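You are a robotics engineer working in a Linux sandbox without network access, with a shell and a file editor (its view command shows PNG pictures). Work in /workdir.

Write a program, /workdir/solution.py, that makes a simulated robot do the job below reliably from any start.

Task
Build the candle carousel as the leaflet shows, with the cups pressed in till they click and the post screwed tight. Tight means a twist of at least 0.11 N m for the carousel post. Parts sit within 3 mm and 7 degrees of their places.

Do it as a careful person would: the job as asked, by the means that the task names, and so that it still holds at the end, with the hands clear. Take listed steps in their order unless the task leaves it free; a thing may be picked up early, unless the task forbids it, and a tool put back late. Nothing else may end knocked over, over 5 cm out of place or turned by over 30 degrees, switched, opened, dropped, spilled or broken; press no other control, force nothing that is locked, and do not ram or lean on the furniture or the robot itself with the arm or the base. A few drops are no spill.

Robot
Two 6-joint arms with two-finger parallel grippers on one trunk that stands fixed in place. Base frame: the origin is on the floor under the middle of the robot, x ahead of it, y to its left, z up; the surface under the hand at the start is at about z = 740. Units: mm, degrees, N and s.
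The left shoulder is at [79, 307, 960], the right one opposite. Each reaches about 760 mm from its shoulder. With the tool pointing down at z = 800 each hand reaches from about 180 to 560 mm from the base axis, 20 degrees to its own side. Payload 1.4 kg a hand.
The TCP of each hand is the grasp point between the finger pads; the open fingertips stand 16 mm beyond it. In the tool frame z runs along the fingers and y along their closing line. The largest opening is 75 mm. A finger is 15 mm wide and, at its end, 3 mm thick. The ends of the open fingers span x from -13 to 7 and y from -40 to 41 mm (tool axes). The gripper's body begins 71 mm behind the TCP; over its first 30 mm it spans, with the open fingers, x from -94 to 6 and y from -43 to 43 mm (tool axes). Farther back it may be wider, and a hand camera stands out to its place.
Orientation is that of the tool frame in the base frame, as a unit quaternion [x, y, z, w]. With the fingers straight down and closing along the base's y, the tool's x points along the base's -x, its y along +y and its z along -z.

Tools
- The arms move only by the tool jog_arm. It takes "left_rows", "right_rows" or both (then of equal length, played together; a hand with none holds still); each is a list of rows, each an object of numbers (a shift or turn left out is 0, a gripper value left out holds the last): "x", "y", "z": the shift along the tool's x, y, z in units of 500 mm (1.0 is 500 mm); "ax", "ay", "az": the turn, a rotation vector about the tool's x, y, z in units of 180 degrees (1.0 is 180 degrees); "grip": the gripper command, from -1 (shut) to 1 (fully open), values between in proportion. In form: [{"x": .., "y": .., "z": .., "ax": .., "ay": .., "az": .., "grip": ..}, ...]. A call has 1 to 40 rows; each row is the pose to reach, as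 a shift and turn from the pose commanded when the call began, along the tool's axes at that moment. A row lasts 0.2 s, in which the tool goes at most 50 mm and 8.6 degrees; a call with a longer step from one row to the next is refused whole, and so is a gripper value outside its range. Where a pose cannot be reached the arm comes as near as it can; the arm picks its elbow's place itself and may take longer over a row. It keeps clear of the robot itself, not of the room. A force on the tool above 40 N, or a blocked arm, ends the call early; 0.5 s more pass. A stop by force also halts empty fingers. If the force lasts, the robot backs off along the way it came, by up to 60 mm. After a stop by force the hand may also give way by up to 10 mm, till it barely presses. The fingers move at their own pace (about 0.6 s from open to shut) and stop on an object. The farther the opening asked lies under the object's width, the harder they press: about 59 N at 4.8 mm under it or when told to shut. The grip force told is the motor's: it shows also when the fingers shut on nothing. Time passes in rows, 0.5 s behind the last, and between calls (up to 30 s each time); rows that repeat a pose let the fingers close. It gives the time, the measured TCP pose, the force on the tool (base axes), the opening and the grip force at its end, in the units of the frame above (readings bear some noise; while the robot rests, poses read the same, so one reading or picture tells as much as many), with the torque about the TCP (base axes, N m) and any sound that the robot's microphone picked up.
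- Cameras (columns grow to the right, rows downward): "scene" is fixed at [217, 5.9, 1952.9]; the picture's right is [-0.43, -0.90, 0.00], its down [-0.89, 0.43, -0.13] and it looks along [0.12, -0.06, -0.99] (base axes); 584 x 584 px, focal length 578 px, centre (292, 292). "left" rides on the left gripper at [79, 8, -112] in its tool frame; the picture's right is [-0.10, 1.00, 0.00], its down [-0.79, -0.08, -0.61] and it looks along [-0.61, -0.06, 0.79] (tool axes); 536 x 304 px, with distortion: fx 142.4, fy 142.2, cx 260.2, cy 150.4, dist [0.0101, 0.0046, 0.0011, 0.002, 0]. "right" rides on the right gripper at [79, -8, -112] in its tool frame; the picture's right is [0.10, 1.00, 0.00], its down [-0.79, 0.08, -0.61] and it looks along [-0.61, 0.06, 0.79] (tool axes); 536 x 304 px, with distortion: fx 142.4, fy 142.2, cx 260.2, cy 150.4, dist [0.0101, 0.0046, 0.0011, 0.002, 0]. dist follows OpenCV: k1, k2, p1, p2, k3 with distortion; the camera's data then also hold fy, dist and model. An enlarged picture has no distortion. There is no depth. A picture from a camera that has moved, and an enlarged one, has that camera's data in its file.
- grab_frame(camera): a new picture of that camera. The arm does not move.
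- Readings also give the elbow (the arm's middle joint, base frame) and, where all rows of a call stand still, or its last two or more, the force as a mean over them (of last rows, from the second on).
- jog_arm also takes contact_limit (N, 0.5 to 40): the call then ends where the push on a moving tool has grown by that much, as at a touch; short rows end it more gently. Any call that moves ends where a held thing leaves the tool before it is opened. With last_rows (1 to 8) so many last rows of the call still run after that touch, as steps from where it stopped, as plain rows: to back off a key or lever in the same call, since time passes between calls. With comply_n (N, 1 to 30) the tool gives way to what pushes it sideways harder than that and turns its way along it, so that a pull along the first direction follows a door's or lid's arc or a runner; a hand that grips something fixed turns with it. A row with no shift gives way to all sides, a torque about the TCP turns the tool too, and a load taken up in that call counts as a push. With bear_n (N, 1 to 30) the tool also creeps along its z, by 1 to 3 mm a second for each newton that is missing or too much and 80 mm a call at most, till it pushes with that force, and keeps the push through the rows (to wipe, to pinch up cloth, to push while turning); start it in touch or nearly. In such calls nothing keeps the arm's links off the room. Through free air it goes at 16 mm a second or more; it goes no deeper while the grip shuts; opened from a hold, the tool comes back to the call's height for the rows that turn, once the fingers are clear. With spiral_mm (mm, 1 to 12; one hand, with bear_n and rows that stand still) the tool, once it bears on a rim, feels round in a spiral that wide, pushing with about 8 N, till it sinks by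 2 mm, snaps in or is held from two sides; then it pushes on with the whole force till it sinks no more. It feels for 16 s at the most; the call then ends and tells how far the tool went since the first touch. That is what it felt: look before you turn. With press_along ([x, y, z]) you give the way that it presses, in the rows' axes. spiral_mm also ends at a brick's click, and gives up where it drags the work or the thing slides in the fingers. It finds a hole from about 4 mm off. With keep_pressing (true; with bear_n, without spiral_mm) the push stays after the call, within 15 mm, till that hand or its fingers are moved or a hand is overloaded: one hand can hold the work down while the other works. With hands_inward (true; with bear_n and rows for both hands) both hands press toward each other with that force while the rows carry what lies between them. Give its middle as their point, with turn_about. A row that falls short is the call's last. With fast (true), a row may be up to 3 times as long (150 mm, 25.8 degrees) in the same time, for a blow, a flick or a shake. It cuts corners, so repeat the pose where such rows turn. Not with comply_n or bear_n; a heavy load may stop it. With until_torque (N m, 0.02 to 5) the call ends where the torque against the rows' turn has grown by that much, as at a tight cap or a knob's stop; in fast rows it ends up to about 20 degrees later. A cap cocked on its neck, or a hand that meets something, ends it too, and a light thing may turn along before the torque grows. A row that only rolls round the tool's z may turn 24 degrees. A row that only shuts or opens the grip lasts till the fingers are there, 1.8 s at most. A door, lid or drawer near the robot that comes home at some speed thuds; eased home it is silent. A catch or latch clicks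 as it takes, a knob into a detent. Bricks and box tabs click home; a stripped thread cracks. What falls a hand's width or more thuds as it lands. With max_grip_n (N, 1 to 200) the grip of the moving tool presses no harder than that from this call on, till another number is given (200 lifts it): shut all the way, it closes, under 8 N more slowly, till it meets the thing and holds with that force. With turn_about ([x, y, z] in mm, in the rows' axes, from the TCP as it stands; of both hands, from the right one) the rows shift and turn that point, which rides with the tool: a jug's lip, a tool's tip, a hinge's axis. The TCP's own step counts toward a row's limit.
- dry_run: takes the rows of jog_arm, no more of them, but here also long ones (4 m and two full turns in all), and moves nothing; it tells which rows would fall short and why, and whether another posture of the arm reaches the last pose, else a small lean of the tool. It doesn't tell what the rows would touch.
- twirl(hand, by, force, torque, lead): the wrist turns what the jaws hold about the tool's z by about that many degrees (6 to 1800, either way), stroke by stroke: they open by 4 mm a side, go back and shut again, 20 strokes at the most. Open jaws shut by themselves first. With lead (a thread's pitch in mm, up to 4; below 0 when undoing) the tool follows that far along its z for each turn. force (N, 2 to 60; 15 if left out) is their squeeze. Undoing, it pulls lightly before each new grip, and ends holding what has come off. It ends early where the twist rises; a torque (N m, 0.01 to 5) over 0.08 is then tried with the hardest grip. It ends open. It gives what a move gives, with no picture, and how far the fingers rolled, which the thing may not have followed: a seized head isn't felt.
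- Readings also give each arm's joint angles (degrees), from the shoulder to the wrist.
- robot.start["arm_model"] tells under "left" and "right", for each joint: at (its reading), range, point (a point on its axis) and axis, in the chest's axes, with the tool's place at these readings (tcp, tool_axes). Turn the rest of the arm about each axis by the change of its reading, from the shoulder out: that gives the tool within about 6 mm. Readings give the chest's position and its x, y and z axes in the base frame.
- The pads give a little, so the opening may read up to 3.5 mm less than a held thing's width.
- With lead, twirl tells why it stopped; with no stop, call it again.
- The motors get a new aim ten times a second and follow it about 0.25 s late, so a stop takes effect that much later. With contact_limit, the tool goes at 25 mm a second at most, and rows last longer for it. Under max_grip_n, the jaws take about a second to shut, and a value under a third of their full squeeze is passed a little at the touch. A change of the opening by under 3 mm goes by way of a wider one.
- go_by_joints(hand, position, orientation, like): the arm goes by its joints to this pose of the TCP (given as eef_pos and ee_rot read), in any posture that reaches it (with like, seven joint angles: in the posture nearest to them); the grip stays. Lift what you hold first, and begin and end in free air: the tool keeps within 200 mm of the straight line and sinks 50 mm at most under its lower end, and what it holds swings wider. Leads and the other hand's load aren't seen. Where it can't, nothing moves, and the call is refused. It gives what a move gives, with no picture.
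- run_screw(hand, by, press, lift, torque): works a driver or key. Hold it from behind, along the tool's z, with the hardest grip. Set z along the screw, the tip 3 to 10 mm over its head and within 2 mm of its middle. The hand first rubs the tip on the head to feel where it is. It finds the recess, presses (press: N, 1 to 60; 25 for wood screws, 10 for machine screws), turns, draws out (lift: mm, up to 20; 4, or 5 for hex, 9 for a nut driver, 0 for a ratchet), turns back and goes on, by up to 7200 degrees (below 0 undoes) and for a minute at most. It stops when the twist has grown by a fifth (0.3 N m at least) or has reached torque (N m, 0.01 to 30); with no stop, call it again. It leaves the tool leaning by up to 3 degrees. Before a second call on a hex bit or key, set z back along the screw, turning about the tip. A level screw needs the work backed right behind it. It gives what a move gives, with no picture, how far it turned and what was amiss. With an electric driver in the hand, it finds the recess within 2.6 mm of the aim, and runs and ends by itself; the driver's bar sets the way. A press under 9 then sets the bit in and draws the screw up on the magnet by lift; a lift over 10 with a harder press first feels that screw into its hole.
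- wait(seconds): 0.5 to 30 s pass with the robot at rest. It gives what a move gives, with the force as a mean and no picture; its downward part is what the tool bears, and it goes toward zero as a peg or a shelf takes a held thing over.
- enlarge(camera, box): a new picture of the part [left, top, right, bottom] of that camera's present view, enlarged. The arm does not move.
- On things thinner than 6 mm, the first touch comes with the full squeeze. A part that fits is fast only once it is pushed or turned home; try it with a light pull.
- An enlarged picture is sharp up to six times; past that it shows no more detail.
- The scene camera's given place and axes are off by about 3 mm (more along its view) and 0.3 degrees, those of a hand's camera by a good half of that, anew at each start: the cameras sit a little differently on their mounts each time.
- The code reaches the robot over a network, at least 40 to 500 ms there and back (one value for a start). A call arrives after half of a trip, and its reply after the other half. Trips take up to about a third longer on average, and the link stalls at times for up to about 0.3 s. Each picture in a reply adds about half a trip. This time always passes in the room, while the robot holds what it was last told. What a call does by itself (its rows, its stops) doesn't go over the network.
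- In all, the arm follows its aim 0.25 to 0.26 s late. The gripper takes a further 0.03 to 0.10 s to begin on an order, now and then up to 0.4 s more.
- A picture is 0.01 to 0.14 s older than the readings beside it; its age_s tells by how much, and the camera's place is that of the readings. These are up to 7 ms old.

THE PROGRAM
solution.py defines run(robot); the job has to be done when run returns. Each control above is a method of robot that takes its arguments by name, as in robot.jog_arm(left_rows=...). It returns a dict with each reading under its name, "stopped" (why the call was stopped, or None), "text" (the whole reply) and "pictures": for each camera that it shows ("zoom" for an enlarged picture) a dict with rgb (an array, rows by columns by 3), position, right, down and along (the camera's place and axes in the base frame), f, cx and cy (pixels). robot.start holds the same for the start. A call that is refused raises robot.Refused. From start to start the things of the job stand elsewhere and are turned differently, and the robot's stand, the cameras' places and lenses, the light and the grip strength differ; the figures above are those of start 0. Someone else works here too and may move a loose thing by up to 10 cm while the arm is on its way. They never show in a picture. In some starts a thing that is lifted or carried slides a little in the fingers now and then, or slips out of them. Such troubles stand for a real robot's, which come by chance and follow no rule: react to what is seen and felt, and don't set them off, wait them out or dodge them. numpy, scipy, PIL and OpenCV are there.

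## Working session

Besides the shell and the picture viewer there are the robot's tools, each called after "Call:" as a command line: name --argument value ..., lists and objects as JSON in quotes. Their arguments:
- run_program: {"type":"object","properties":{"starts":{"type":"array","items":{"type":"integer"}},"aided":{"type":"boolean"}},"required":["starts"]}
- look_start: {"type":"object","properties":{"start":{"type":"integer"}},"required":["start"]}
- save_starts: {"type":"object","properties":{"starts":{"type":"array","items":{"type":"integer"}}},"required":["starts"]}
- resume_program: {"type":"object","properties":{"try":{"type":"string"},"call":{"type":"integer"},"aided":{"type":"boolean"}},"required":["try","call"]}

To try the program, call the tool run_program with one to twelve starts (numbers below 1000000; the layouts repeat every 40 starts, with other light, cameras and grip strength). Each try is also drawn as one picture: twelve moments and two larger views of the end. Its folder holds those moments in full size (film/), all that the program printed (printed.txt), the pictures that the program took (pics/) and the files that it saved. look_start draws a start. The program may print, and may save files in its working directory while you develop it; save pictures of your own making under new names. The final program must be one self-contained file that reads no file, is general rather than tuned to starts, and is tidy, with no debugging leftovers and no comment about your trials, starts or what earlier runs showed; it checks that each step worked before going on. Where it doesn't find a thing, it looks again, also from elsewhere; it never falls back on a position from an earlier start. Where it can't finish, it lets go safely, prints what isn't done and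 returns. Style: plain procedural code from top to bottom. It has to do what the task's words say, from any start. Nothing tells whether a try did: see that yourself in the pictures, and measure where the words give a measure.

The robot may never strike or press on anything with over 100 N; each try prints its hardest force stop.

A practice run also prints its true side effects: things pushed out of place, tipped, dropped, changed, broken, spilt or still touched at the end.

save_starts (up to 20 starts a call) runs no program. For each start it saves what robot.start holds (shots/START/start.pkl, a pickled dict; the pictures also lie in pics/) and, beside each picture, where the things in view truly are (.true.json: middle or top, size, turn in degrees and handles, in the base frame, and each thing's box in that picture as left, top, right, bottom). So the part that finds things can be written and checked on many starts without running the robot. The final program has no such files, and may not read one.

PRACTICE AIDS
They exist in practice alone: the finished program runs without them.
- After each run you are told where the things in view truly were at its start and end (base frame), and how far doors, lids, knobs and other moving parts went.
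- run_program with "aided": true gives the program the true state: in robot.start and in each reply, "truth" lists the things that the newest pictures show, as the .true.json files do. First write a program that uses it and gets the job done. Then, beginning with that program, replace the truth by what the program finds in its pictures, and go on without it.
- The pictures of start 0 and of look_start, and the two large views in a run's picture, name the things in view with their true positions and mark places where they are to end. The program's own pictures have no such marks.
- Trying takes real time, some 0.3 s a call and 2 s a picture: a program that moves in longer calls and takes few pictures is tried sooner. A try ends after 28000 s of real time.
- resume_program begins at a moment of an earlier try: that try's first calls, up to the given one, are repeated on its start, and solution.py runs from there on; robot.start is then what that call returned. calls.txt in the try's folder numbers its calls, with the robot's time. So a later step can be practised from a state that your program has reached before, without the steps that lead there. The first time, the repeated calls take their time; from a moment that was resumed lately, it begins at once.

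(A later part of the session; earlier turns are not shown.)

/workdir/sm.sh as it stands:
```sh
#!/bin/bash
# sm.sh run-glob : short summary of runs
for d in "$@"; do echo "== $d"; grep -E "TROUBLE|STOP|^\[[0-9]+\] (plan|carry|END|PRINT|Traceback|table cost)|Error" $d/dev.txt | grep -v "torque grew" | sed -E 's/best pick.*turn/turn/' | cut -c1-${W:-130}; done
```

Call:
run_program --starts '[0,1,2,3,5,8,9,17]'

```text
start 0: the program ran to its end; ended at 1659 s after 790 calls; force stops 0; side effects: carousel vane is still touched; picture: runs/033_start0/film.png
truly, at the start (base frame, mm): carousel base middle [369.0, -172.0, 756.0], turned 15.0 degrees; small red candle middle [451.0, 220.0, 788.0], turned -109.0 degrees; small red candle middle [438.0, 182.0, 788.0], turned -109.0 degrees; small red candle middle [425.0, 145.0, 788.0], turned -109.0 degrees; small red candle middle [413.0, 107.0, 788.0], turned -109.0 degrees; rotor hub middle [326.0, -535.0, 762.0], turned -116.0 degrees; rotor vane middle [504.0, -337.0, 770.0], turned 0.0 degrees; rotor vane middle [423.0, -615.0, 750.0], turned 62.0 degrees; rotor vane middle [554.0, -455.0, 750.0], turned -167.0 degrees; rotor vane middle [611.0, -288.0, 750.0], turned 26.0 degrees; rotor vane middle [366.0, -365.0, 750.0], turned 78.0 degrees; rotor vane middle [573.0, -609.0, 750.0], turned -29.0 degrees; candle cup middle [284.0, 120.0, 754.0], turned -8.0 degrees; candle cup middle [606.0, -103.0, 754.0], turned -114.0 degrees; candle cup middle [645.0, 92.0, 754.0], turned 111.0 degrees; candle cup middle [589.0, -170.0, 754.0], turned 166.0 degrees
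truly, at the end (base frame, mm): carousel base middle [320.0, -78.0, 756.0], turned 46.0 degrees; small red candle middle [259.0, -79.0, 807.0], turned 152.0 degrees; small red candle middle [322.0, -140.0, 807.0], turned 75.0 degrees; small red candle middle [383.0, -77.0, 807.0], turned -119.0 degrees; small red candle middle [320.0, -16.0, 807.0], turned -44.0 degrees; rotor hub middle [321.0, -78.0, 946.0], turned -38.0 degrees; rotor vane middle [371.0, -118.0, 943.0], turned -38.0 degrees; rotor vane middle [423.0, -615.0, 750.0], turned 62.0 degrees; rotor vane middle [300.0, 120.0, 780.0], turned 0.0 degrees; rotor vane middle [311.0, -142.0, 943.0], turned -98.0 degrees; rotor vane middle [381.0, -54.0, 945.0], turned 22.0 degrees; rotor vane middle [573.0, -609.0, 750.0], turned -29.0 degrees; candle cup middle [319.0, -16.0, 768.0], turned -62.0 degrees; candle cup middle [321.0, -140.0, 768.0], turned 106.0 degrees; candle cup middle [258.0, -79.0, 768.0], turned 137.0 degrees; carousel post middle [320.0, -78.0, 859.0], turned -136.0 degrees
Not built in: 3 x vane (out of the arm's reach).

start 1: the program ran to its end; ended at 411 s after 198 calls; force stops 0; side effects: none; picture: runs/033_start1/film.png
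truly, at the start (base frame, mm): carousel base middle [519.0, -109.0, 756.0], turned -90.0 degrees; small red candle middle [529.0, 286.0, 788.0], turned -86.0 degrees; small red candle middle [532.0, 246.0, 788.0], turned -86.0 degrees; small red candle middle [534.0, 206.0, 788.0], turned -86.0 degrees; small red candle middle [537.0, 166.0, 788.0], turned -86.0 degrees; rotor hub middle [355.0, -152.0, 762.0], turned 81.0 degrees; rotor vane middle [587.0, -273.0, 750.0], turned 140.0 degrees; rotor vane middle [629.0, -374.0, 750.0], turned 122.0 degrees; rotor vane middle [564.0, -581.0, 750.0], turned -125.0 degrees; rotor vane middle [460.0, -531.0, 750.0], turned 75.0 degrees; rotor vane middle [444.0, -402.0, 750.0], turned 164.0 degrees; rotor vane middle [366.0, -468.0, 750.0], turned 179.0 degrees; candle cup middle [412.0, 120.0, 754.0], turned 161.0 degrees; candle cup middle [545.0, 40.0, 754.0], turned 89.0 degrees; candle cup middle [660.0, 207.0, 754.0], turned -144.0 degrees; candle cup middle [661.0, 53.0, 754.0], turned -143.0 degrees
truly, at the end (base frame, mm): carousel base middle [486.0, -78.0, 756.0], turned -75.0 degrees; small red candle middle [529.0, 286.0, 788.0], turned -87.0 degrees; small red candle middle [531.0, 246.0, 788.0], turned -87.0 degrees; small red candle middle [534.0, 206.0, 788.0], turned -87.0 degrees; small red candle middle [536.0, 166.0, 788.0], turned -87.0 degrees; rotor hub middle [355.0, -152.0, 762.0], turned 81.0 degrees; rotor vane middle [587.0, -273.0, 750.0], turned 140.0 degrees; rotor vane middle [629.0, -374.0, 750.0], turned 122.0 degrees; rotor vane middle [564.0, -581.0, 750.0], turned -125.0 degrees; rotor vane middle [460.0, -531.0, 750.0], turned 75.0 degrees; rotor vane middle [444.0, -402.0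, 750.0], turned 164.0 degrees; rotor vane middle [366.0, -468.0, 750.0], turned 179.0 degrees; candle cup middle [412.0, 120.0, 754.0], turned 161.0 degrees; candle cup middle [545.0, 40.0, 754.0], turned 89.0 degrees; candle cup middle [660.0, 207.0, 754.0], turned -144.0 degrees; candle cup middle [662.0, 53.0, 754.0], turned -143.0 degrees
Not built in: 1 x post, 4 x cup, 4 x candle, 1 x hub, 6 x vane (no way was found to take the post to its place).

start 2: the program ran to its end; ended at 1263 s after 615 calls; force stops 0; side effects: none; picture: runs/033_start2/film.png
truly, at the start (base frame, mm): carousel base middle [533.0, -10.0, 756.0], turned 138.0 degrees; small red candle middle [570.0, 358.0, 788.0], turned -88.0 degrees; small red candle middle [571.0, 318.0, 788.0], turned -88.0 degrees; small red candle middle [573.0, 278.0, 788.0], turned -88.0 degrees; small red candle middle [574.0, 238.0, 788.0], turned -88.0 degrees; rotor hub middle [382.0, -216.0, 762.0], turned -94.0 degrees; rotor vane middle [612.0, -206.0, 750.0], turned 78.0 degrees; rotor vane middle [590.0, -409.0, 750.0], turned 87.0 degrees; rotor vane middle [362.0, -114.0, 750.0], turned -98.0 degrees; rotor vane middle [572.0, -328.0, 770.0], turned 6.0 degrees; rotor vane middle [427.0, -419.0, 750.0], turned 139.0 degrees; rotor vane middle [468.0, -305.0, 750.0], turned 76.0 degrees; candle cup middle [370.0, 196.0, 754.0], turned 149.0 degrees; candle cup middle [336.0, 302.0, 754.0], turned -107.0 degrees; candle cup middle [483.0, 331.0, 754.0], turned 146.0 degrees; candle cup middle [342.0, 407.0, 754.0], turned -126.0 degrees
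truly, at the end (base frame, mm): carousel base middle [376.0, 57.0, 756.0], turned 5.0 degrees; small red candle middle [335.0, 10.0, 807.0], turned -70.0 degrees; small red candle middle [416.0, 105.0, 807.0], turned 34.0 degrees; small red candle middle [423.0, 17.0, 807.0], turned -117.0 degrees; small red candle middle [328.0, 98.0, 807.0], turned 95.0 degrees; rotor hub middle [337.0, -339.0, 762.0], turned -166.0 degrees; rotor vane middle [612.0, -206.0, 750.0], turned 78.0 degrees; rotor vane middle [590.0, -409.0, 750.0], turned 87.0 degrees; rotor vane middle [362.0, -114.0, 750.0], turned -98.0 degrees; rotor vane middle [572.0, -328.0, 770.0], turned 6.0 degrees; rotor vane middle [427.0, -419.0, 750.0], turned 139.0 degrees; rotor vane middle [468.0, -305.0, 750.0], turned 76.0 degrees; candle cup middle [416.0, 105.0, 768.0], turned 154.0 degrees; candle cup middle [336.0, 10.0, 768.0], turned -175.0 degrees; candle cup middle [423.0, 17.0, 768.0], turned 17.0 degrees; candle cup middle [328.0, 97.0, 768.0], turned -77.0 degrees
Not built in: 1 x hub, 6 x vane (out of the arm's reach).

start 3: the program ran to its end; ended at 2005 s after 1054 calls; force stops 0; side effects: none; picture: runs/033_start3/film.png
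truly, at the start (base frame, mm): carousel base middle [496.0, -19.0, 756.0], turned 11.0 degrees; small red candle middle [538.0, 381.0, 788.0], turned -68.0 degrees; small red candle middle [553.0, 344.0, 788.0], turned -68.0 degrees; small red candle middle [568.0, 306.0, 788.0], turned -68.0 degrees; small red candle middle [583.0, 269.0, 788.0], turned -68.0 degrees; rotor hub middle [356.0, -396.0, 762.0], turned 51.0 degrees; rotor vane middle [591.0, -444.0, 750.0], turned -128.0 degrees; rotor vane middle [298.0, -12.0, 750.0], turned 153.0 degrees; rotor vane middle [584.0, -343.0, 750.0], turned -176.0 degrees; rotor vane middle [322.0, -94.0, 750.0], turned 60.0 degrees; rotor vane middle [315.0, -188.0, 750.0], turned -3.0 degrees; rotor vane middle [530.0, -198.0, 750.0], turned 106.0 degrees; candle cup middle [439.0, 164.0, 754.0], turned -5.0 degrees; candle cup middle [431.0, 322.0, 754.0], turned -162.0 degrees; candle cup middle [317.0, 260.0, 754.0], turned -91.0 degrees; candle cup middle [401.0, 428.0, 754.0], turned 31.0 degrees
truly, at the end (base frame, mm): carousel base middle [317.0, 162.0, 756.0], turned -123.0 degrees; small red candle middle [257.0, 149.0, 807.0], turned 106.0 degrees; small red candle middle [305.0, 223.0, 807.0], turned 61.0 degrees; small red candle middle [330.0, 101.0, 807.0], turned 2.0 degrees; small red candle middle [378.0, 175.0, 807.0], turned 17.0 degrees; rotor hub middle [317.0, 162.0, 946.0], turned -35.0 degrees; rotor vane middle [259.0, 134.0, 945.0], turned -154.0 degrees; rotor vane middle [264.0, 199.0, 945.0], turned 145.0 degrees; rotor vane middle [311.0, 97.0, 945.0], turned -95.0 degrees; rotor vane middle [323.0, 226.0, 945.0], turned 85.0 degrees; rotor vane middle [376.0, 188.0, 945.0],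 turned 25.0 degrees; rotor vane middle [370.0, 124.0, 945.0], turned -35.0 degrees; candle cup middle [257.0, 149.0, 768.0], turned -87.0 degrees; candle cup middle [330.0, 101.0, 768.0], turned 77.0 degrees; candle cup middle [305.0, 222.0, 768.0], turned -34.0 degrees; candle cup middle [378.0, 174.0, 768.0], turned 99.0 degrees
The carousel is built.

start 5: the program ran to its end; ended at 274 s after 130 calls; force stops 0; side effects: carousel post is still touched; picture: runs/033_start5/film.png
truly, at the start (base frame, mm): carousel base middle [475.0, -22.0, 756.0], turned 97.0 degrees; small red candle middle [554.0, 312.0, 788.0], turned -105.0 degrees; small red candle middle [544.0, 273.0, 788.0], turned -105.0 degrees; small red candle middle [533.0, 234.0, 788.0], turned -105.0 degrees; small red candle middle [523.0, 196.0, 788.0], turned -105.0 degrees; rotor hub middle [432.0, -245.0, 762.0], turned 88.0 degrees; rotor vane middle [428.0, -368.0, 750.0], turned -57.0 degrees; rotor vane middle [658.0, -44.0, 750.0], turned -53.0 degrees; rotor vane middle [619.0, -243.0, 750.0], turned -127.0 degrees; rotor vane middle [552.0, -375.0, 770.0], turned 0.0 degrees; rotor vane middle [435.0, -451.0, 750.0], turned 141.0 degrees; rotor vane middle [586.0, -526.0, 750.0], turned -111.0 degrees; candle cup middle [630.0, 309.0, 754.0], turned 133.0 degrees; candle cup middle [423.0, 365.0, 754.0], turned 5.0 degrees; candle cup middle [590.0, 386.0, 754.0], turned 32.0 degrees; candle cup middle [333.0, 98.0, 754.0], turned -122.0 degrees
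truly, at the end (base frame, mm): carousel base middle [370.0, -58.0, 756.0], turned 112.0 degrees; small red candle middle [554.0, 312.0, 788.0], turned -105.0 degrees; small red candle middle [543.0, 273.0, 788.0], turned -105.0 degrees; small red candle middle [533.0, 234.0, 788.0], turned -105.0 degrees; small red candle middle [523.0, 196.0, 788.0], turned -105.0 degrees; rotor hub middle [432.0, -245.0, 762.0], turned 88.0 degrees; rotor vane middle [428.0, -368.0, 750.0], turned -57.0 degrees; rotor vane middle [658.0, -44.0, 750.0], turned -53.0 degrees; rotor vane middle [619.0, -243.0, 750.0], turned -127.0 degrees; rotor vane middle [552.0, -375.0, 770.0], turned 0.0 degrees; rotor vane middle [435.0, -451.0, 750.0], turned 141.0 degrees; rotor vane middle [586.0, -526.0, 750.0], turned -111.0 degrees; candle cup middle [630.0, 309.0, 754.0], turned 133.0 degrees; candle cup middle [423.0, 365.0, 754.0], turned 5.0 degrees; candle cup middle [590.0, 386.0, 754.0], turned 32.0 degrees; candle cup middle [333.0, 98.0, 754.0], turned -122.0 degrees
Not built in: 1 x post, 4 x cup, 4 x candle, 1 x hub, 6 x vane (there is no room on the table).

start 8: the program ran to its end; ended at 1579 s after 708 calls; force stops 0; side effects: carousel vane is still touched; picture: runs/033_start8/film.png
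truly, at the start (base frame, mm): carousel base middle [448.0, -1.0, 756.0], turned -89.0 degrees; small red candle middle [488.0, 333.0, 788.0], turned -92.0 degrees; small red candle middle [486.0, 293.0, 788.0], turned -92.0 degrees; small red candle middle [484.0, 253.0, 788.0], turned -92.0 degrees; small red candle middle [482.0, 213.0, 788.0], turned -92.0 degrees; rotor hub middle [269.0, -196.0, 762.0], turned 163.0 degrees; rotor vane middle [352.0, -408.0, 750.0], turned -64.0 degrees; rotor vane middle [440.0, -196.0, 763.0], turned -160.0 degrees; rotor vane middle [563.0, -145.0, 750.0], turned -43.0 degrees; rotor vane middle [539.0, -334.0, 750.0], turned -127.0 degrees; rotor vane middle [551.0, -410.0, 750.0], turned -4.0 degrees; rotor vane middle [280.0, -77.0, 750.0], turned 67.0 degrees; candle cup middle [388.0, 279.0, 754.0], turned -83.0 degrees; candle cup middle [376.0, 140.0, 754.0], turned 111.0 degrees; candle cup middle [429.0, 482.0, 754.0], turned 28.0 degrees; candle cup middle [576.0, 258.0, 754.0], turned 88.0 degrees
truly, at the end (base frame, mm): carousel base middle [280.0, 107.0, 756.0], turned -85.0 degrees; small red candle middle [232.0, 147.0, 807.0], turned -99.0 degrees; small red candle middle [240.0, 60.0, 807.0], turned -146.0 degrees; rotor hub middle [280.0, 107.0, 946.0], turned 92.0 degrees; rotor vane middle [352.0, -408.0, 750.0], turned -64.0 degrees; rotor vane middle [337.0, 78.0, 944.0], turned -26.0 degrees; rotor vane middle [563.0, -145.0, 785.0], turned -42.0 degrees; rotor vane middle [539.0, -334.0, 750.0], turned -127.0 degrees; rotor vane middle [551.0, -410.0, 750.0], turned -4.0 degrees; rotor vane middle [445.0, 26.0, 750.0], turned 41.0 degrees; candle cup middle [320.0, 155.0, 768.0], turned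 -123.0 degrees; candle cup middle [240.0, 60.0, 768.0], turned 54.0 degrees; candle cup middle [328.0, 67.0, 768.0], turned 153.0 degrees; carousel post middle [280.0, 107.0, 859.0], turned -116.0 degrees; vane rack middle [434.0, -329.0, 753.0], turned -92.0 degrees; leaflet middle [728.0, 30.0, 873.0], turned -91.0 degrees
  r = _umath_linalg.det(a, signature=signature)
rm/_rotation.pyx", line 1159, in scipy.spatial.transform._rotation.Rotation.from_matrix
    u, s, vh = gufunc(a, signature=signature)
               ~~~~~~^^^^^^^^^^^^^^^^^^^^^^^^
    raise LinAlgError("SVD did not converge")
numpy.linalg.LinAlgError: SVD did not converge

start 9: the program ran to its end; ended at 1966 s after 972 calls; force stops 0; side effects: none; picture: runs/033_start9/film.png
truly, at the start (base frame, mm): carousel base middle [411.0, -81.0, 756.0], turned -111.0 degrees; small red candle middle [423.0, 278.0, 788.0], turned -99.0 degrees; small red candle middle [417.0, 238.0, 788.0], turned -99.0 degrees; small red candle middle [411.0, 198.0, 788.0], turned -99.0 degrees; small red candle middle [405.0, 159.0, 788.0], turned -99.0 degrees; rotor hub middle [233.0, -299.0, 762.0], turned -100.0 degrees; rotor vane middle [371.0, -232.0, 750.0], turned -23.0 degrees; rotor vane middle [295.0, -431.0, 750.0], turned -104.0 degrees; rotor vane middle [528.0, -480.0, 750.0], turned 12.0 degrees; rotor vane middle [362.0, -496.0, 750.0], turned 101.0 degrees; rotor vane middle [518.0, -589.0, 750.0], turned -154.0 degrees; rotor vane middle [552.0, -259.0, 750.0], turned 74.0 degrees; candle cup middle [590.0, 232.0, 754.0], turned 93.0 degrees; candle cup middle [500.0, 151.0, 754.0], turned 97.0 degrees; candle cup middle [220.0, -135.0, 754.0], turned -94.0 degrees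; candle cup middle [508.0, 79.0, 754.0], turned 145.0 degrees
truly, at the end (base frame, mm): carousel base middle [299.0, -18.0, 756.0], turned -80.0 degrees; small red candle middle [247.0, 18.0, 807.0], turned 10.0 degrees; small red candle middle [349.0, -53.0, 807.0], turned 174.0 degrees; small red candle middle [334.0, 33.0, 807.0], turned -96.0 degrees; small red candle middle [263.0, -68.0, 807.0], turned -140.0 degrees; rotor hub middle [299.0, -18.0, 946.0], turned -83.0 degrees; rotor vane middle [247.0, -57.0, 945.0], turned -143.0 degrees; rotor vane middle [291.0, 46.0, 945.0], turned 97.0 degrees; rotor vane middle [358.0, -44.0, 944.0], turned -23.0 degrees; rotor vane middle [350.0, 21.0, 945.0], turned 37.0 degrees; rotor vane middle [307.0, -82.0, 944.0], turned -83.0 degrees; rotor vane middle [239.0, 7.0, 945.0], turned 157.0 degrees; candle cup middle [248.0, 17.0, 768.0], turned 42.0 degrees; candle cup middle [263.0, -69.0, 768.0], turned 49.0 degrees; candle cup middle [334.0, 33.0, 768.0], turned -126.0 degrees; candle cup middle [349.0, -53.0, 768.0], turned 109.0 degrees
The carousel is built.

start 17: the program ran to its end; ended at 2480 s after 1246 calls; force stops 0; side effects: none; picture: runs/033_start17/film.png
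truly, at the start (base frame, mm): carousel base middle [594.0, 56.0, 756.0], turned -83.0 degrees; small red candle middle [498.0, 402.0, 788.0], turned -114.0 degrees; small red candle middle [482.0, 365.0, 788.0], turned -114.0 degrees; small red candle middle [466.0, 329.0, 788.0], turned -114.0 degrees; small red candle middle [450.0, 292.0, 788.0], turned -114.0 degrees; rotor hub middle [394.0, -86.0, 762.0], turned 24.0 degrees; rotor vane middle [423.0, 67.0, 750.0], turned 144.0 degrees; rotor vane middle [529.0, -444.0, 750.0], turned 122.0 degrees; rotor vane middle [630.0, -108.0, 750.0], turned 75.0 degrees; rotor vane middle [648.0, -334.0, 750.0], turned -90.0 degrees; rotor vane middle [577.0, -251.0, 750.0], turned -113.0 degrees; rotor vane middle [421.0, -251.0, 750.0], turned -73.0 degrees; candle cup middle [317.0, 45.0, 754.0], turned -118.0 degrees; candle cup middle [637.0, 327.0, 754.0], turned 126.0 degrees; candle cup middle [691.0, 495.0, 754.0], turned 89.0 degrees; candle cup middle [329.0, 300.0, 754.0], turned -27.0 degrees
truly, at the end (base frame, mm): carousel base middle [537.0, 162.0, 756.0], turned -66.0 degrees; small red candle middle [559.0, 220.0, 807.0], turned -126.0 degrees; small red candle middle [515.0, 104.0, 807.0], turned -171.0 degrees; small red candle middle [595.0, 140.0, 807.0], turned -169.0 degrees; small red candle middle [479.0, 184.0, 807.0], turned -19.0 degrees; rotor hub middle [537.0, 162.0, 946.0], turned 49.0 degrees; rotor vane middle [473.0, 175.0, 945.0], turned 169.0 degrees; rotor vane middle [494.0, 113.0, 944.0], turned -131.0 degrees; rotor vane middle [516.0, 223.0, 945.0], turned 109.0 degrees; rotor vane middle [557.0, 101.0, 944.0], turned -71.0 degrees; rotor vane middle [579.0, 211.0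, 945.0], turned 49.0 degrees; rotor vane middle [600.0, 149.0, 945.0], turned -11.0 degrees; candle cup middle [515.0, 104.0, 768.0], turned -124.0 degrees; candle cup middle [479.0, 184.0, 768.0], turned -42.0 degrees; candle cup middle [595.0, 140.0, 768.0], turned 46.0 degrees; candle cup middle [559.0, 220.0, 768.0], turned -17.0 degrees
Not built in: 1 x hub, 6 x vane (the left camera cannot be brought to look there).
```

```bash
cd /workdir; ./sm.sh runs/033_start{0,1,2,5} | uniq -c -f1 | cut -c5-
```

```text
  1 == runs/033_start0
  1 [65] carry right [ 367.84 -176.13] [320. -80.] 180.0
  1 [89] plan post left 7 pick 6 onward 6 finish 6 turn 0.0 tilts 19 20
  1 [229] plan cup right 5 pick 1 onward 3 finish 3 turn 0.0 tilts 1 0
  1 [263] plan cup right 3 pick 8 onward 7 finish 7 turn 0.0 tilts 20 20
  1 [270] TROUBLE something is in the way of the right hand
  1 [275] plan cup right 3 pick 25 onward 7 finish 7 turn 0.0 tilts 20 20
  1 [309] plan cup right 3 pick 18 onward 7 finish 7 turn 0.0 tilts 20 20
  1 [353] plan cup left 9 pick 39 onward 65 finish 65 turn 0.0 tilts 40 40
  1 [366] table cost 68.0 onward 3.0 [260.  80. 752.] 0.0 0.0
  1 [375] plan cup right 5 pick 0 onward 3 finish 3 turn 0.0 tilts 1 0
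  1 [406] plan candle left 5 pick 0 onward 3 finish 3 turn 0.0 tilts 1 0
  1 [435] plan candle left 6 pick 1 onward 3 finish 3 turn 0.0 tilts 8 10
  1 [471] plan candle left 4 pick 2 onward 7 finish 7 turn 0.0 tilts 12 10
  1 [512] plan candle left 5 pick 0 onward 13 finish 13 turn 0.0 tilts 2 0
  1 [542] plan hub right 6 pick 1 onward 4 finish 4 turn 0.0 tilts 10 10
  1 [578] plan vane right 52 pick 8 onward 41 finish 41 turn 0.0 tilts 21 55
  1 [605] plan vane right 1 pick 4 onward 22 finish 22 turn 0.0 tilts 8 8
  1 [634] plan vane right 52 pick 11 onward 41 finish 41 turn 0.0 tilts 21 55
  1 [673] TROUBLE out of the arm's reach
  1 [675] table cost 94.0 onward 59.0 [ 359.52 -312.23  746.2 ] 80.0 77.0
  1 [684] plan vane right 52 pick 14 onward 50 finish 50 turn -30.0 tilts 21 55
  1 [699] plan vane right 52 pick 10 onward 40 finish 40 turn 0.0 tilts 21 55
  1 [763] plan vane right 93 pick 8 onward 96 finish inf turn 0 tilts 20 78
  1 [775] table cost inf onward 63.0 [268.17 114.87 746.2 ] 0.0 77.0
  1 [775] TROUBLE no way was found to put the vane anywhere
  1 [776] table cost inf onward 63.0 [268.17 114.87 746.2 ] 0.0 77.0
  1 [776] TROUBLE no way was found to put the vane anywhere
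  1 [777] table cost inf onward 63.0 [268.17 114.87 746.2 ] 0.0 77.0
  1 [777] TROUBLE no way was found to put the vane anywhere
  1 [778] table cost inf onward 63.0 [268.17 114.87 746.2 ] 0.0 77.0
  1 [778] TROUBLE no way was found to put the vane anywhere
  1 [779] table cost inf onward 63.0 [268.17 114.87 746.2 ] 0.0 77.0
  1 [779] TROUBLE no way was found to put the vane anywhere
  1 [780] table cost inf onward 63.0 [268.17 114.87 746.2 ] 0.0 77.0
  1 [780] TROUBLE no way was found to put the vane anywhere
  1 [781] table cost inf onward 63.0 [268.17 114.87 746.2 ] 0.0 77.0
  1 [781] TROUBLE no way was found to put the vane anywhere
  1 [782] table cost inf onward 63.0 [268.17 114.87 746.2 ] 0.0 77.0
  1 [782] TROUBLE no way was found to put the vane anywhere
  1 [783] table cost inf onward 63.0 [268.17 114.87 746.2 ] 0.0 77.0
  1 [783] TROUBLE no way was found to put the vane anywhere
  2 [786] TROUBLE out of the arm's reach
  1 [790] PRINT Not built in: 3 x vane (out of the arm's reach).
  1 [790] END real 2208 s cpu 308 s rss 367
  1 == runs/033_start1
  1 [75] carry right [532.4  -93.36] [500. -60.] 180.0
  1 [100] plan post left 1 pick 15 onward 35 finish 35 turn 0.0 tilts 40 40
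  1 [158] TROUBLE the post is not where it was seen
  8 [175] TROUBLE no way was found to take the post to its place
  1 [198] PRINT Not built in: 1 x post, 4 x cup, 4 x candle, 1 x hub, 6 x vane (no way was found to take the post to its place).
  1 [198] END real 384 s cpu 56 s rss 249
  1 == runs/033_start2
  1 [68] carry right [542.09  -6.22] [380.  60.] 150.0
  1 [91] plan post left 21 pick 16 onward 10 finish 10 turn 0.0 tilts 30 30
  2 [262] plan cup left 5 pick 0 onward 4 finish 4 turn 0.0 tilts 1 0
  1 [325] plan cup left 5 pick 2 onward 4 finish 4 turn 0.0 tilts 0 0
  1 [358] plan cup left 4 pick 1 onward 7 finish 7 turn 0.0 tilts 11 10
  1 [389] plan candle left 4 pick 4 onward 4 finish 4 turn 0.0 tilts 10 10
  1 [424] plan candle left 3 pick 8 onward 6 finish 6 turn 0.0 tilts 20 20
  2 [463] plan candle left 4 pick 4 onward 4 finish 4 turn 0.0 tilts 10 10
  1 [534] plan hub right 2 pick 9 onward 18 finish 18 turn 0.0 tilts 29 30
  9 [557] TROUBLE out of the arm's reach
  1 [615] PRINT Not built in: 1 x hub, 6 x vane (out of the arm's reach).
  1 [615] END real 1507 s cpu 117 s rss 351
  1 == runs/033_start5
  1 [69] carry right [487.45 -27.98] [380. -60.] 169.99999999999997
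  1 [106] plan post left 7 pick 6 onward 20 finish 20 turn 0.0 tilts 19 20
 11 [120] TROUBLE there is no room on the table
  1 [130] PRINT Not built in: 1 x post, 4 x cup, 4 x candle, 1 x hub, 6 x vane (there is no room on the table).
  1 [130] END real 277 s cpu 54 s rss 253
```

```bash
cd /workdir && ./sm.sh runs/033_start{3,8,9,17} | grep -vE "plan (cup|candle)"
```

```text
== runs/033_start3
[70] carry right [494.43 -19.79] [460.  40.] 169.99999999999997
[96] plan post left 1 pick 19 onward 16 finish 16 turn 0.0 tilts 40 40
[432] carry left [458.1   41.39] [320. 160.] 159.99999999999997
[592] plan hub right 1 pick 13 onward 18 finish 18 turn 0.0 tilts 40 40
[627] plan vane right 52 pick 26 onward 61 finish 61 turn 0.0 tilts 21 55
[682] plan vane right 41 pick 1 onward 84 finish inf turn 0 tilts 5 77
[692] table cost 84.0 onward 58.0 [ 398.92 -104.39  746.2 ] 40.0 77.0
[701] plan vane left 52 pick 8 onward 50 finish 50 turn -30.0 tilts 21 55
[716] plan vane left 52 pick 8 onward 40 finish 40 turn 0.0 tilts 21 55
[751] plan vane left 52 pick 9 onward 51 finish 51 turn 60.0 tilts 21 55
[766] plan vane left 52 pick 9 onward 42 finish 42 turn 0.0 tilts 21 55
[803] plan vane right 52 pick 8 onward 55 finish 55 turn 150.0 tilts 21 55
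[821] plan vane right 52 pick 8 onward 51 finish 51 turn 45.0 tilts 21 55
[833] table cost 93.0 onward 60.0 [ 370.58 -230.45  746.2 ] 100.0 77.0
[842] plan vane right 52 pick 8 onward 51 finish 51 turn 45.0 tilts 21 55
[857] plan vane right 52 pick 8 onward 41 finish 41 turn 0.0 tilts 21 55
[889] plan vane right 93 pick 7 onward 96 finish inf turn 0 tilts 20 78
[901] table cost 97.0 onward 61.0 [ 348.53 -470.13  746.2 ] 60.0 77.0
[912] plan vane right 52 pick 8 onward 51 finish 51 turn 60.0 tilts 21 55
[927] plan vane right 52 pick 8 onward 41 finish 41 turn 0.0 tilts 21 55
[960] plan vane right 40 pick 35 onward 107 finish inf turn 0 tilts 10 77
[971] TROUBLE out of the arm's reach
[972] table cost 107.0 onward 78.0 [259.64 -95.   746.2 ] -60.0 77.0
[981] plan vane left 5 pick 16 onward 51 finish 51 turn 0.0 tilts 39 38
[1054] PRINT The carousel is built.
[1054] END real 2823 s cpu 393 s rss 349
== runs/033_start8
[72] carry left [443.29  -7.52] [420.   0.] 169.99999999999997
[97] plan post left 7 pick 6 onward 7 finish 7 turn 0.0 tilts 19 20
[421] carry left [419.57   4.73] [280. 100.] 160.0
[577] plan hub left 7 pick 7 onward 4 finish 4 turn 0.0 tilts 20 20
[581] TROUBLE the hub is not where it was seen
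[591] plan hub right 3 pick 8 onward 9 finish 9 turn 0.0 tilts 21 20
[629] plan vane right 41 pick 1 onward 77 finish inf turn 0 tilts 5 77
[640] table cost 77.0 onward 52.0 [418.92  -4.39 746.2 ] 40.0 77.0
[650] plan vane left 52 pick 9 onward 43 finish 43 turn 0.0 tilts 21 55
[651] TROUBLE no free way for the left arm
[654] plan vane left 52 pick 12 onward 43 finish 43 turn 0.0 tilts 21 55
[655] TROUBLE no free way for the left arm
[659] plan vane right 3 pick 4 onward 27 finish 27 turn 0.0 tilts 13 22
[687] plan vane right 41 pick 2 onward 79 finish inf turn 0 tilts 5 77
[699] table cost inf onward 62.0 [328.17 274.87 746.2 ] 0.0 77.0
[699] TROUBLE no way was found to put the vane anywhere
[700] table cost inf onward 62.0 [328.17 274.87 746.2 ] 0.0 77.0
[700] TROUBLE no way was found to put the vane anywhere
[701] table cost inf onward 62.0 [328.17 274.87 746.2 ] 0.0 77.0
[701] TROUBLE no way was found to put the vane anywhere
[702] table cost inf onward 62.0 [328.17 274.87 746.2 ] 0.0 77.0
[702] TROUBLE no way was found to put the vane anywhere
[703] table cost inf onward 62.0 [328.17 274.87 746.2 ] 0.0 77.0
[703] TROUBLE no way was found to put the vane anywhere
[704] table cost inf onward 62.0 [328.17 274.87 746.2 ] 0.0 77.0
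[704] TROUBLE no way was found to put the vane anywhere
[705] table cost inf onward 62.0 [328.17 274.87 746.2 ] 0.0 77.0
[705] TROUBLE no way was found to put the vane anywhere
[706] table cost inf onward 62.0 [328.17 274.87 746.2 ] 0.0 77.0
[706] TROUBLE no way was found to put the vane anywhere
[707] table cost inf onward 62.0 [328.17 274.87 746.2 ] 0.0 77.0
[707] TROUBLE no way was found to put the vane anywhere
[708] Traceback (most recent call last):
    raise LinAlgError("SVD did not converge")
numpy.linalg.LinAlgError: SVD did not converge
[708] END real 2113 s cpu 331 s rss 355
== runs/033_start9
[68] carry right [413.77 -80.06] [300. -20.] 180.0
[92] plan post left 6 pick 1 onward 2 finish 2 turn 0.0 tilts 10 10
[565] plan hub right 3 pick 3 onward 12 finish 12 turn 0.0 tilts 20 20
[601] plan vane left 54 pick 31 onward 39 finish 39 turn 15.0 tilts 36 40
[615] plan vane left 54 pick 31 onward 31 finish 31 turn 0.0 tilts 36 40
[651] plan vane right 52 pick 8 onward 51 finish 51 turn -60.0 tilts 21 55
[668] plan vane right 52 pick 8 onward 41 finish 41 turn 0.0 tilts 21 55
[699] plan vane right 10 pick 0 onward 91 finish 163 turn 0 tilts 4 75
[710] table cost 91.0 onward 63.0 [ 288.17 -385.13  746.2 ] 0.0 77.0
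[719] plan vane right 5 pick 13 onward 49 finish 49 turn 0.0 tilts 38 38
[775] plan vane right 52 pick 9 onward 50 finish 50 turn -30.0 tilts 21 55
[789] plan vane right 52 pick 9 onward 41 finish 41 turn 0.0 tilts 21 55
[818] plan vane right 52 pick 10 onward 51 finish 51 turn 60.0 tilts 21 55
[832] plan vane right 52 pick 10 onward 41 finish 41 turn 0.0 tilts 21 55
[859] plan vane right 14 pick 21 onward 130 finish inf turn 0 tilts 30 105
[873] table cost 137.0 onward 86.0 [ 351.66 -506.07  746.2 ] 160.0 77.0
[882] plan vane right 5 pick 13 onward 61 finish 61 turn 120.0 tilts 38 38
[898] plan vane right 5 pick 12 onward 51 finish 51 turn 0.0 tilts 38 38
[972] PRINT The carousel is built.
[972] END real 2659 s cpu 326 s rss 335
== runs/033_start17
[67] carry left [628.87 112.68] [380. 500.] 150.0
[91] plan post left 6 pick 1 onward 1 finish 1 turn 0.0 tilts 9 10
[323] table cost 99.0 onward 4.0 [420. 160. 752.] 0.0 0.0
[353] TROUBLE the cup does not sit well
[564] carry left [375.4  497.88] [540. 160.] 150.0
[589] plan hub left 21 pick 18 onward 19 finish 19 turn 0.0 tilts 30 30
[627] plan vane left 52 pick 10 onward 50 finish 50 turn 15.0 tilts 20 55
[641] plan vane left 52 pick 10 onward 42 finish 42 turn 0.0 tilts 20 55
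[671] plan vane right 53 pick 19 onward 102 finish inf turn 0 tilts 29 48
[681] table cost 102.0 onward 71.0 [ 336.92 -162.27  752.  ] 40.0 25.0
[690] plan vane left 52 pick 8 onward 51 finish 51 turn 60.0 tilts 20 55
[705] plan vane left 52 pick 8 onward 50 finish 50 turn 15.0 tilts 20 55
[718] table cost 91.0 onward 59.0 [398.92 -84.39 746.2 ] 40.0 77.0
[728] plan vane left 52 pick 10 onward 50 finish 50 turn 15.0 tilts 21 55
[745] plan vane left 52 pick 9 onward 41 finish 41 turn 0.0 tilts 21 55
[775] plan vane right 13 pick 10 onward 96 finish inf turn 0 tilts 22 98
[785] table cost 107.0 onward 63.0 [308.34   6.07 746.2 ] -20.0 77.0
[794] plan vane left 52 pick 11 onward 52 finish 52 turn 60.0 tilts 21 55
[811] plan vane left 52 pick 11 onward 54 finish 54 turn 15.0 tilts 21 55
[839] plan vane right 10 pick 0 onward 89 finish 180 turn 0 tilts 4 75
[851] table cost 89.0 onward 62.0 [311.85 -15.71 746.2 ] 20.0 77.0
[860] plan vane left 52 pick 8 onward 52 finish 52 turn 75.0 tilts 21 55
[877] plan vane left 52 pick 9 onward 50 finish 50 turn 15.0 tilts 21 55
[889] table cost 88.0 onward 59.0 [398.92 -84.39 746.2 ] 40.0 77.0
[899] plan vane left 52 pick 10 onward 50 finish 50 turn 15.0 tilts 21 55
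[915] plan vane left 52 pick 10 onward 41 finish 41 turn 0.0 tilts 21 55
[950] plan vane right 14 pick 19 onward 105 finish inf turn 0 tilts 30 105
[960] TROUBLE the fingers missed the vane
[965] plan vane right 14 pick 24 onward 105 finish inf turn 0 tilts 30 105
[976] table cost 113.0 onward 63.0 [308.34   6.07 746.2 ] -20.0 77.0
[986] plan vane left 52 pick 17 onward 52 finish 52 turn 60.0 tilts 21 55
[1003] plan vane left 52 pick 14 onward 50 finish 50 turn 15.0 tilts 21 55
[1014] table cost 90.0 onward 59.0 [398.92 -84.39 746.2 ] 40.0 77.0
[1024] plan vane left 52 pick 10 onward 50 finish 50 turn 15.0 tilts 21 55
[1039] plan vane left 52 pick 17 onward 41 finish 41 turn 0.0 tilts 21 55
[1069] plan vane right 51 pick 5 onward 117 finish inf turn 0 tilts 13 62
[1079] table cost 117.0 onward 88.0 [360.36 -25.   746.2 ] 120.0 77.0
[1088] plan vane left 5 pick 13 onward 62 finish 62 turn 120.0 tilts 38 38
[1103] plan vane left 5 pick 14 onward 59 finish 59 turn 60.0 tilts 38 38
[1113] table cost 120.0 onward 84.0 [328.34 366.07 746.2 ] -20.0 77.0
[1123] plan vane left 5 pick 15 onward 59 finish 59 turn 60.0 tilts 38 38
[1137] plan vane left 5 pick 12 onward 51 finish 51 turn 0.0 tilts 38 38
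[1225] TROUBLE the left camera cannot be brought to look there
[1237] TROUBLE the left camera cannot be brought to look there
[1238] TROUBLE the left camera cannot be brought to look there
[1239] TROUBLE the left camera cannot be brought to look there
[1240] TROUBLE the left camera cannot be brought to look there
[1241] TROUBLE the left camera cannot be brought to look there
[1242] TROUBLE the left camera cannot be brought to look there
[1243] TROUBLE the left camera cannot be brought to look there
[1244] TROUBLE the left camera cannot be brought to look there
[1246] PRINT Not built in: 1 x hub, 6 x vane (the left camera cannot be brought to look there).
[1246] END real 4016 s cpu 566 s rss 368
```

```bash
cd /workdir && for s in 1 17 5 2; do echo == $s; grep -E "recognise base|offsets|costs" runs/033_start$s/dev.txt | sed -E 's/array//g; s/recognise base pic [0-9]+//' | cut -c1-150 | head -${N:-48} | awk 'NR<=2 || /recognise|base|q /{print} /offsets/{l=$0} END{print l}' | head -20; done
```

```text
== 1
[12]  [ 488. -137.  760.] q 0.94 (([ 513.1, -124.4,  745.4]), ([48.,  5., -0.])) t12
[12]  [ 344. -179.  760.] q 0.12 (([ 313.6, -199.8,  753.2]), ([26.,  6., -1.])) t12
[14]  [ 513. -124.  745.] q 0.87 (([ 509.1, -126.9,  751.8]), ([48.,  5.,  1.])) t15
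[16]  [ 543. -100.  756.] q 0.92 (([542.2, -97.9, 757.3]), ([137.,   1.,   0.])) t18
[18]  [ 543. -103.  756.] q 0.90 (([ 540. , -104.9,  751.6]), ([45.,  0., -0.])) t21
[21]  [ 540. -100.  756.] q 0.84 (([ 523.1, -122.1,  768.9]), ([47.,  2., -2.])) t27
[23]  [533. -96. 756.] q 0.86 (([532.8, -93.9, 752.2]), ([46., -0.,  0.])) t32
[25]  [532. -93. 756.] q 0.87 (([532.1, -94.7, 758.5]), ([46.,  1., -0.])) t37
[27]  [532. -94. 756.] q 0.88 (([533.4, -92.9, 755.8]), ([47.,  0.,  0.])) t43
[30]  [532. -94. 756.] q 0.92 (([530.9, -93.9, 756.3]), ([46.,  0.,  1.])) t50
[52]  [532. -94. 756.] q 0.88 (([533.2, -90.2, 757.1]), ([47., -0.,  0.])) t124
[54]  [532. -94. 756.] q 0.90 (([532.2, -92. , 756.2]), ([46.,  0.,  0.])) t132
[56]  [532. -93. 756.] q 0.90 (([532.2, -92.5, 757.4]), ([46.,  0.,  1.])) t138
[59]  [532. -93. 756.] q 0.87 (([530.6, -93.1, 757.1]), ([46.,  0., -0.])) t149
[61]  [532. -93. 756.] q 0.88 (([531.1, -92.8, 757.4]), ([136.,  -0.,   0.])) t156
[63]  [532. -93. 756.] q 0.68 (([530.3, -92.4, 754.9]), ([136.,   0.,  -0.])) t166
[65]  [532. -93. 756.] q 0.77 (([531.1, -93.4, 753.2]), ([136.,  -0.,  -0.])) t175
[97]  [498. -62. 756.] q 0.86 (([500.8, -60.7, 758. ]), ([61., -0.,  0.])) t224
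[163]  [500. -61. 759.] q 0.89 (([498.5, -63.1, 756.8]), ([61., -0.,  0.])) t326
[65] offsets [-2.01  0.53 -0.2   1.61  0.09 -2.97] [ 4.4  0.8 -1.6] [ 0.84  0.29 -0.34 -4.34 -1.24  2.83] [-4.4 -0.8 -0.6] [532.4  -93.36] 46.2
== 17
[12]  [606.  44. 760.] q 0.93 (([613.6,  49.6, 766.6]), ([50., -1., -2.])) t12
[14]  [614.  50. 767.] q 0.88 (([606.3,  59.4, 766.7]), ([49., -2., -1.])) t15
[16]  [594.  56. 756.] q 0.92 (([596.2,  52.4, 756.7]), ([50., -0.,  1.])) t19
[18]  [589.  63. 756.] q 0.91 (([585.8,  62.8, 751.9]), ([53.,  0., -0.])) t22
[21]  [585.  67. 756.] q 0.86 (([591.3,  49.4, 758.3]), ([52.,  2.,  0.])) t29
[23]  [595.  55. 756.] q 0.86 (([596.9,  54.6, 757.2]), ([52.,  1., -0.])) t33
[25]  [597.  54. 756.] q 0.89 (([596.4,  58.8, 752.7]), ([52., -1.,  0.])) t37
[27]  [595.  57. 756.] q 0.92 (([595.4,  56. , 753.5]), ([52.,  0.,  0.])) t42
[30]  [596.  56. 756.] q 0.92 (([596.1,  56.9, 757.9]), ([52., -0.,  0.])) t51
[52]  [596.  56. 756.] q 0.88 (([593.1,  54.5, 757. ]), ([52., -0.,  0.])) t128
[54]  [596.  56. 756.] q 0.89 (([595. ,  54.5, 756.5]), ([52., -0., -0.])) t135
[56]  [595.  55. 756.] q 0.87 (([594.6,  56.1, 756. ]), ([52.,  0., -0.])) t145
[59]  [595.  56. 756.] q 0.89 (([594.8,  56.1, 758.6]), ([52., -0., -0.])) t156
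[61]  [595.  56. 756.] q 0.87 (([595.5,  58.1, 757.1]), ([142.,   0.,  -0.])) t162
[63]  [595.  56. 756.] q 0.24 (([752. , 184.2, 750.3]), ([47.,  7.,  3.])) t167
[65]  [595.  56. 756.] q 0.81 (([627.6, 113.2, 751.3]), ([52., -0.,  1.])) t174
[89]  [376. 498. 756.] q 0.80 (([373.8, 495.9, 757.2]), ([112.,  -1.,   1.])) t215
[65] offsets [-0.14  0.4   0.   -0.44  0.8  -0.98] [-2.  -1.7  0.7] [-1.46  0.41 -0.37  1.85 -2.85 -3.01] [ 2.   1.7 -2.8] [628.87 112.68] 52.2
== 5
[12]  [450. -27. 760.] q 0.95 (([465.9, -15.9, 754.5]), ([55.,  1.,  2.])) t11
[12]  [ 422. -241.  760.] q 0.13 (([ 394.9, -267.5,  757.8]), ([ 27.,   7., -13.])) t11
[14]  [466. -16. 755.] q 0.89 (([470. , -19.1, 755.2]), ([55.,  1.,  2.])) t13
[16]  [486. -20. 756.] q 0.88 (([489.2, -20.4, 755.9]), ([54., -1., -1.])) t15
[18]  [481. -26. 756.] q 0.90 (([479.8, -24.9, 755.3]), ([52.,  0.,  1.])) t19
[21]  [480. -28. 756.] q 0.87 (([464.4,  -7.2, 750.6]), ([52.,  1.,  4.])) t25
[23]  [486. -32. 756.] q 0.90 (([488. , -31.1, 756.5]), ([52.,  0.,  0.])) t30
[25]  [488. -32. 756.] q 0.83 (([487.7, -31. , 754.4]), ([52., -0., -0.])) t35
[27]  [487. -31. 756.] q 0.89 (([485.8, -30. , 755.9]), ([52.,  1.,  0.])) t39
[30]  [487. -31. 756.] q 0.91 (([484.8, -28.1, 745.6]), ([142.,   1.,   1.])) t46
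[52]  [488. -28. 756.] q 0.90 (([489.6, -26.4, 757.2]), ([52.,  0.,  0.])) t119
[54]  [488. -28. 756.] q 0.87 (([488.1, -28.2, 757.2]), ([142.,   0.,  -0.])) t127
[56]  [488. -28. 756.] q 0.88 (([485.6, -26.7, 757.7]), ([52.,  0.,  1.])) t136
[59]  [488. -28. 756.] q 0.91 (([489.2, -29.1, 757. ]), ([142.,   0.,   0.])) t148
[61]  [488. -28. 756.] q 0.89 (([487.2, -26. , 757.7]), ([142.,  -0.,   1.])) t158
[63]  [488. -28. 756.] q 0.79 (([487.4, -28.6, 756.3]), ([52., -0., -0.])) t167
[93]  [379. -62. 756.] q 0.81 (([377.8, -62.9, 758.1]), ([67., -0.,  1.])) t216
[63] offsets [ 0.69  0.16  0.32 -4.13  0.73 -0.03] [-2.1 -0.1  1. ] [-0.67  0.36 -0.14 -0.94  1.63  1.77] [2.1 0.1 1.2] [487.45 -27.98] 51.8
== 2
[12]  [ 369. -222.  760.] q 0.12 (([ 350.2, -242.1,  755.1]), ([30.,  3., -8.])) t13
[12]  [499. -28. 760.] q 0.98 (([523.6, -11.9, 746.5]), ([ 4.,  3., -0.])) t15
[14]  [524. -12. 746.] q 0.89 (([526.2, -13.4, 752.8]), ([94.,  0.,  2.])) t18
[16]  [546.  -7. 756.] q 0.91 (([548. ,  -8.5, 756.5]), ([94.,  0., -0.])) t21
[18]  [545.  -6. 756.] q 0.93 (([545. ,  -9.3, 754.2]), ([94.,  0., -1.])) t25
[21]  [541.  -7. 756.] q 0.90 (([533.4, -12.8, 757.4]), ([93.,  0.,  0.])) t31
[23]  [542.  -8. 756.] q 0.92 (([542. ,  -4.3, 753.9]), ([94., -0., -0.])) t37
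[25]  [539.  -4. 756.] q 0.93 (([541.5,  -3.2, 757.5]), ([ 4.,  0., -0.])) t43
[27]  [541.  -6. 756.] q 0.92 (([542.7,  -6.1, 754.7]), ([94., -0.,  0.])) t51
[30]  [542.  -7. 756.] q 0.93 (([543. ,  -7.4, 754.5]), ([94., -0.,  1.])) t59
[52]  [542.  -7. 756.] q 0.93 (([542.7,  -6.2, 757.4]), ([94.,  0.,  0.])) t143
[54]  [542.  -7. 756.] q 0.92 (([543. ,  -9.1, 758.1]), ([ 4., -0.,  0.])) t149
[56]  [542.  -7. 756.] q 0.92 (([542.5,  -6.6, 757.2]), ([4., 1., 0.])) t155
[59]  [542.  -7. 756.] q 0.94 (([540. ,  -6.8, 757.3]), ([94., -0., -0.])) t161
[61]  [542.  -7. 756.] q 0.91 (([541.4,  -4.5, 757. ]), ([94.,  0., -0.])) t167
[63]  [542.  -6. 756.] q 0.93 (([541.8,  -6.9, 756.9]), ([94.,  0.,  0.])) t174
[89]  [380.  60. 756.] q 0.85 (([379.7,  61.6, 756.2]), ([-41.,   0.,   0.])) t231
[63] offsets [-0.77  0.22 -0.42  0.07  0.29  0.03] [ 1.1 -1.8 -2.2] [-0.03  0.3  -0.13 -2.04  0.45  0.14] [-1.1  1.8  1.1] [542.09  -6.22] 93.9
```

```bash
cd /workdir && sed -n '/^\[100\] plan/,/^\[176\]/p' runs/033_start1/dev.txt | cut -c1-150 | grep -v CHECKP | head -50; echo; sed -n '/^\[106\] plan/,/^\[121\]/p' runs/033_start5/dev.txt | cut -c1-150 | head -12
```

```text
[100] plan post left 1 pick 15 onward 35 finish 35 best pick 11 best finish 16 turn 0.0 tilts 40 40
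[103] see post q 0.94 at [544.4 130.1 746.4] [-85.4   0.3  -0.7] d [ 2.1 -0.6  0.7] rot 0.2
[106] see post q 0.97 at [545.  130.2 746. ] [-85.4   0.3  -0.7] d [ 0.6  0.1 -0.4] rot 0.1
[110] load post q 0.95 first 0.95 change [-0.   0.  -1.6  0.3  0.1  0.5] w 18.9
[110] seat costs [34.]
[112] load post q 0.98 first 0.98 change [ 0.1  0.  -0.2  0.4  0.  -0.4] w 18.9
[113] see base q 0.85 at [499.1 -62.  762.5] [61.1  0.   0. ] d [-1.7 -1.3  0.6] rot 0.4
[115] load post q 0.98 first 0.98 change [ 0.  -0.  -0.1  0.1  0.  -0.2] w 18.9
[116] see base q 0.82 at [498.1 -63.2 762.5] [60.8  0.   0. ] d [-1.  -1.2 -0. ] rot 0.3
[118] see base q 0.83 at [498.5 -62.7 762.4] [60.9  0.   0. ] d [ 0.4  0.4 -0.1] rot 0.1
[120] see base q 0.81 at [498.6 -62.5 762.3] [61.1  0.   0.1] d [ 0.1  0.2 -0.1] rot 0.2
[122] see base q 0.81 at [499.3 -61.7 762.3] [61.1  0.   0. ] d [ 0.8  0.8 -0. ] rot 0.0
[125] pushed post 3 height 5.3 clicks 0 [0.3, -2.1, 4.7]
[126] pushed post 5.4 height 4.4 clicks 0 [-0.1, 0.0, 6.0]
[129] load post q 0.98 first 0.98 change [-0.1 -0.   0.   0.  -0.4 -0.2] w 18.9
[130] see base q 0.82 at [500.  -61.  762.4] [61.1  0.   0. ] d [0.7 0.8 0.1] rot 0.0
[132] see base q 0.82 at [500.  -60.8 762.4] [61.2  0.   0.1] d [-0.1  0.1  0.1] rot 0.1
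[134] see base q 0.83 at [499.8 -61.  762.5] [61.3  0.   0. ] d [-0.1 -0.1  0. ] rot 0.1
[136] pushed post 3 height 5.0 clicks 0 [-0.6, 1.0, 4.1]
[137] pushed post 5.4 height 4.2 clicks 0 [-4.4, 8.2, 3.2]
[140] load post q 0.97 first 0.97 change [-0.  -0.   0.1  0.  -0.1 -0.1] w 18.9
[141] see base q 0.81 at [500.  -60.9 762.7] [61.3  0.   0. ] d [0.2 0.1 0.3] rot 0.1
[143] see base q 0.82 at [499.9 -60.9 762.5] [61.2  0.   0.1] d [-0.1 -0.1 -0.2] rot 0.1
[145] see base q 0.84 at [499.8 -60.6 762.1] [61.2  0.   0.1] d [-0.1  0.3 -0.4] rot 0.0
[147] see base q 0.83 at [500.  -60.9 762.5] [61.2  0.1  0.1] d [ 0.2 -0.3  0.4] rot 0.0
[150] pushed post 3 height 5.4 clicks 0 [1.3, -2.5, 4.4]
[151] pushed post 5.4 height 3.5 clicks 0 [-4.7, 5.5, 5.2]
[154] strokes right 18 150.0
[158] see post q 0.16 at [496.1 -54.8 766.9] [-118.7   -0.4   -0.6] d [-3.9  6.2 -0. ] rot 0.6
[158] TROUBLE the post is not where it was seen
[161] see post q 0.12 at [493.1 -56.7 767. ] [-118.9    0.7   -0.3] d [-7.   4.3  0. ] rot 0.8
[163] recognise base pic 163 [500. -61. 759.] q 0.89 (array([498.5, -63.1, 756.8]), array([61., -0.,  0.])) t326
[165] see post q 0.16 at [503.6 -62.5 765.7] [-119.2    0.2   -1.7] d [5.1 0.7 0.5] rot 1.5
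[167] see post q 0.11 at [502.6 -59.9 765. ] [-119.2   -0.5   -0.5] d [ 4.1  3.2 -0.2] rot 0.7
[170] recognise post pic 170 [499. -63. 862.] q 0.20 (array([ 574.1, -116.1,  747.3]), array([ -33.,   84., -174.])) t339
[173] recognise post pic 173 [499. -63. 862.] q 0.94 (array([ 698.9, -105.1,  743.7]), array([154.,  87.,  93.])) t345
[175] recognise post pic 175 [ 699. -105.  744.] q 0.88 (array([ 693.3, -107.1,  751.6]), array([172.,  86., 113.])) t348
[175] TROUBLE no way was found to take the post to its place

[106] plan post left 7 pick 6 onward 20 finish 20 best pick 6 best finish 2 turn 0.0 tilts 19 20
[109] see post q 0.90 at [519.6 140.6 745.2] [-105.7    0.1   -0.8] d [0.  2.2 0.2] rot 0.3
[114] see post q 0.93 at [519.2 140.1 744.6] [-105.5    0.2   -0.9] d [-0.3 -0.6 -0.7] rot 0.1
[120] load post q 0.96 first 0.96 change [ 2.3  0.2 -0.4 -0.4 -1.1 -0.6] w 18.9
[120] seat costs [inf]
[120] TROUBLE there is no room on the table
[121] CHECKPOINT post t 249 real 253
```

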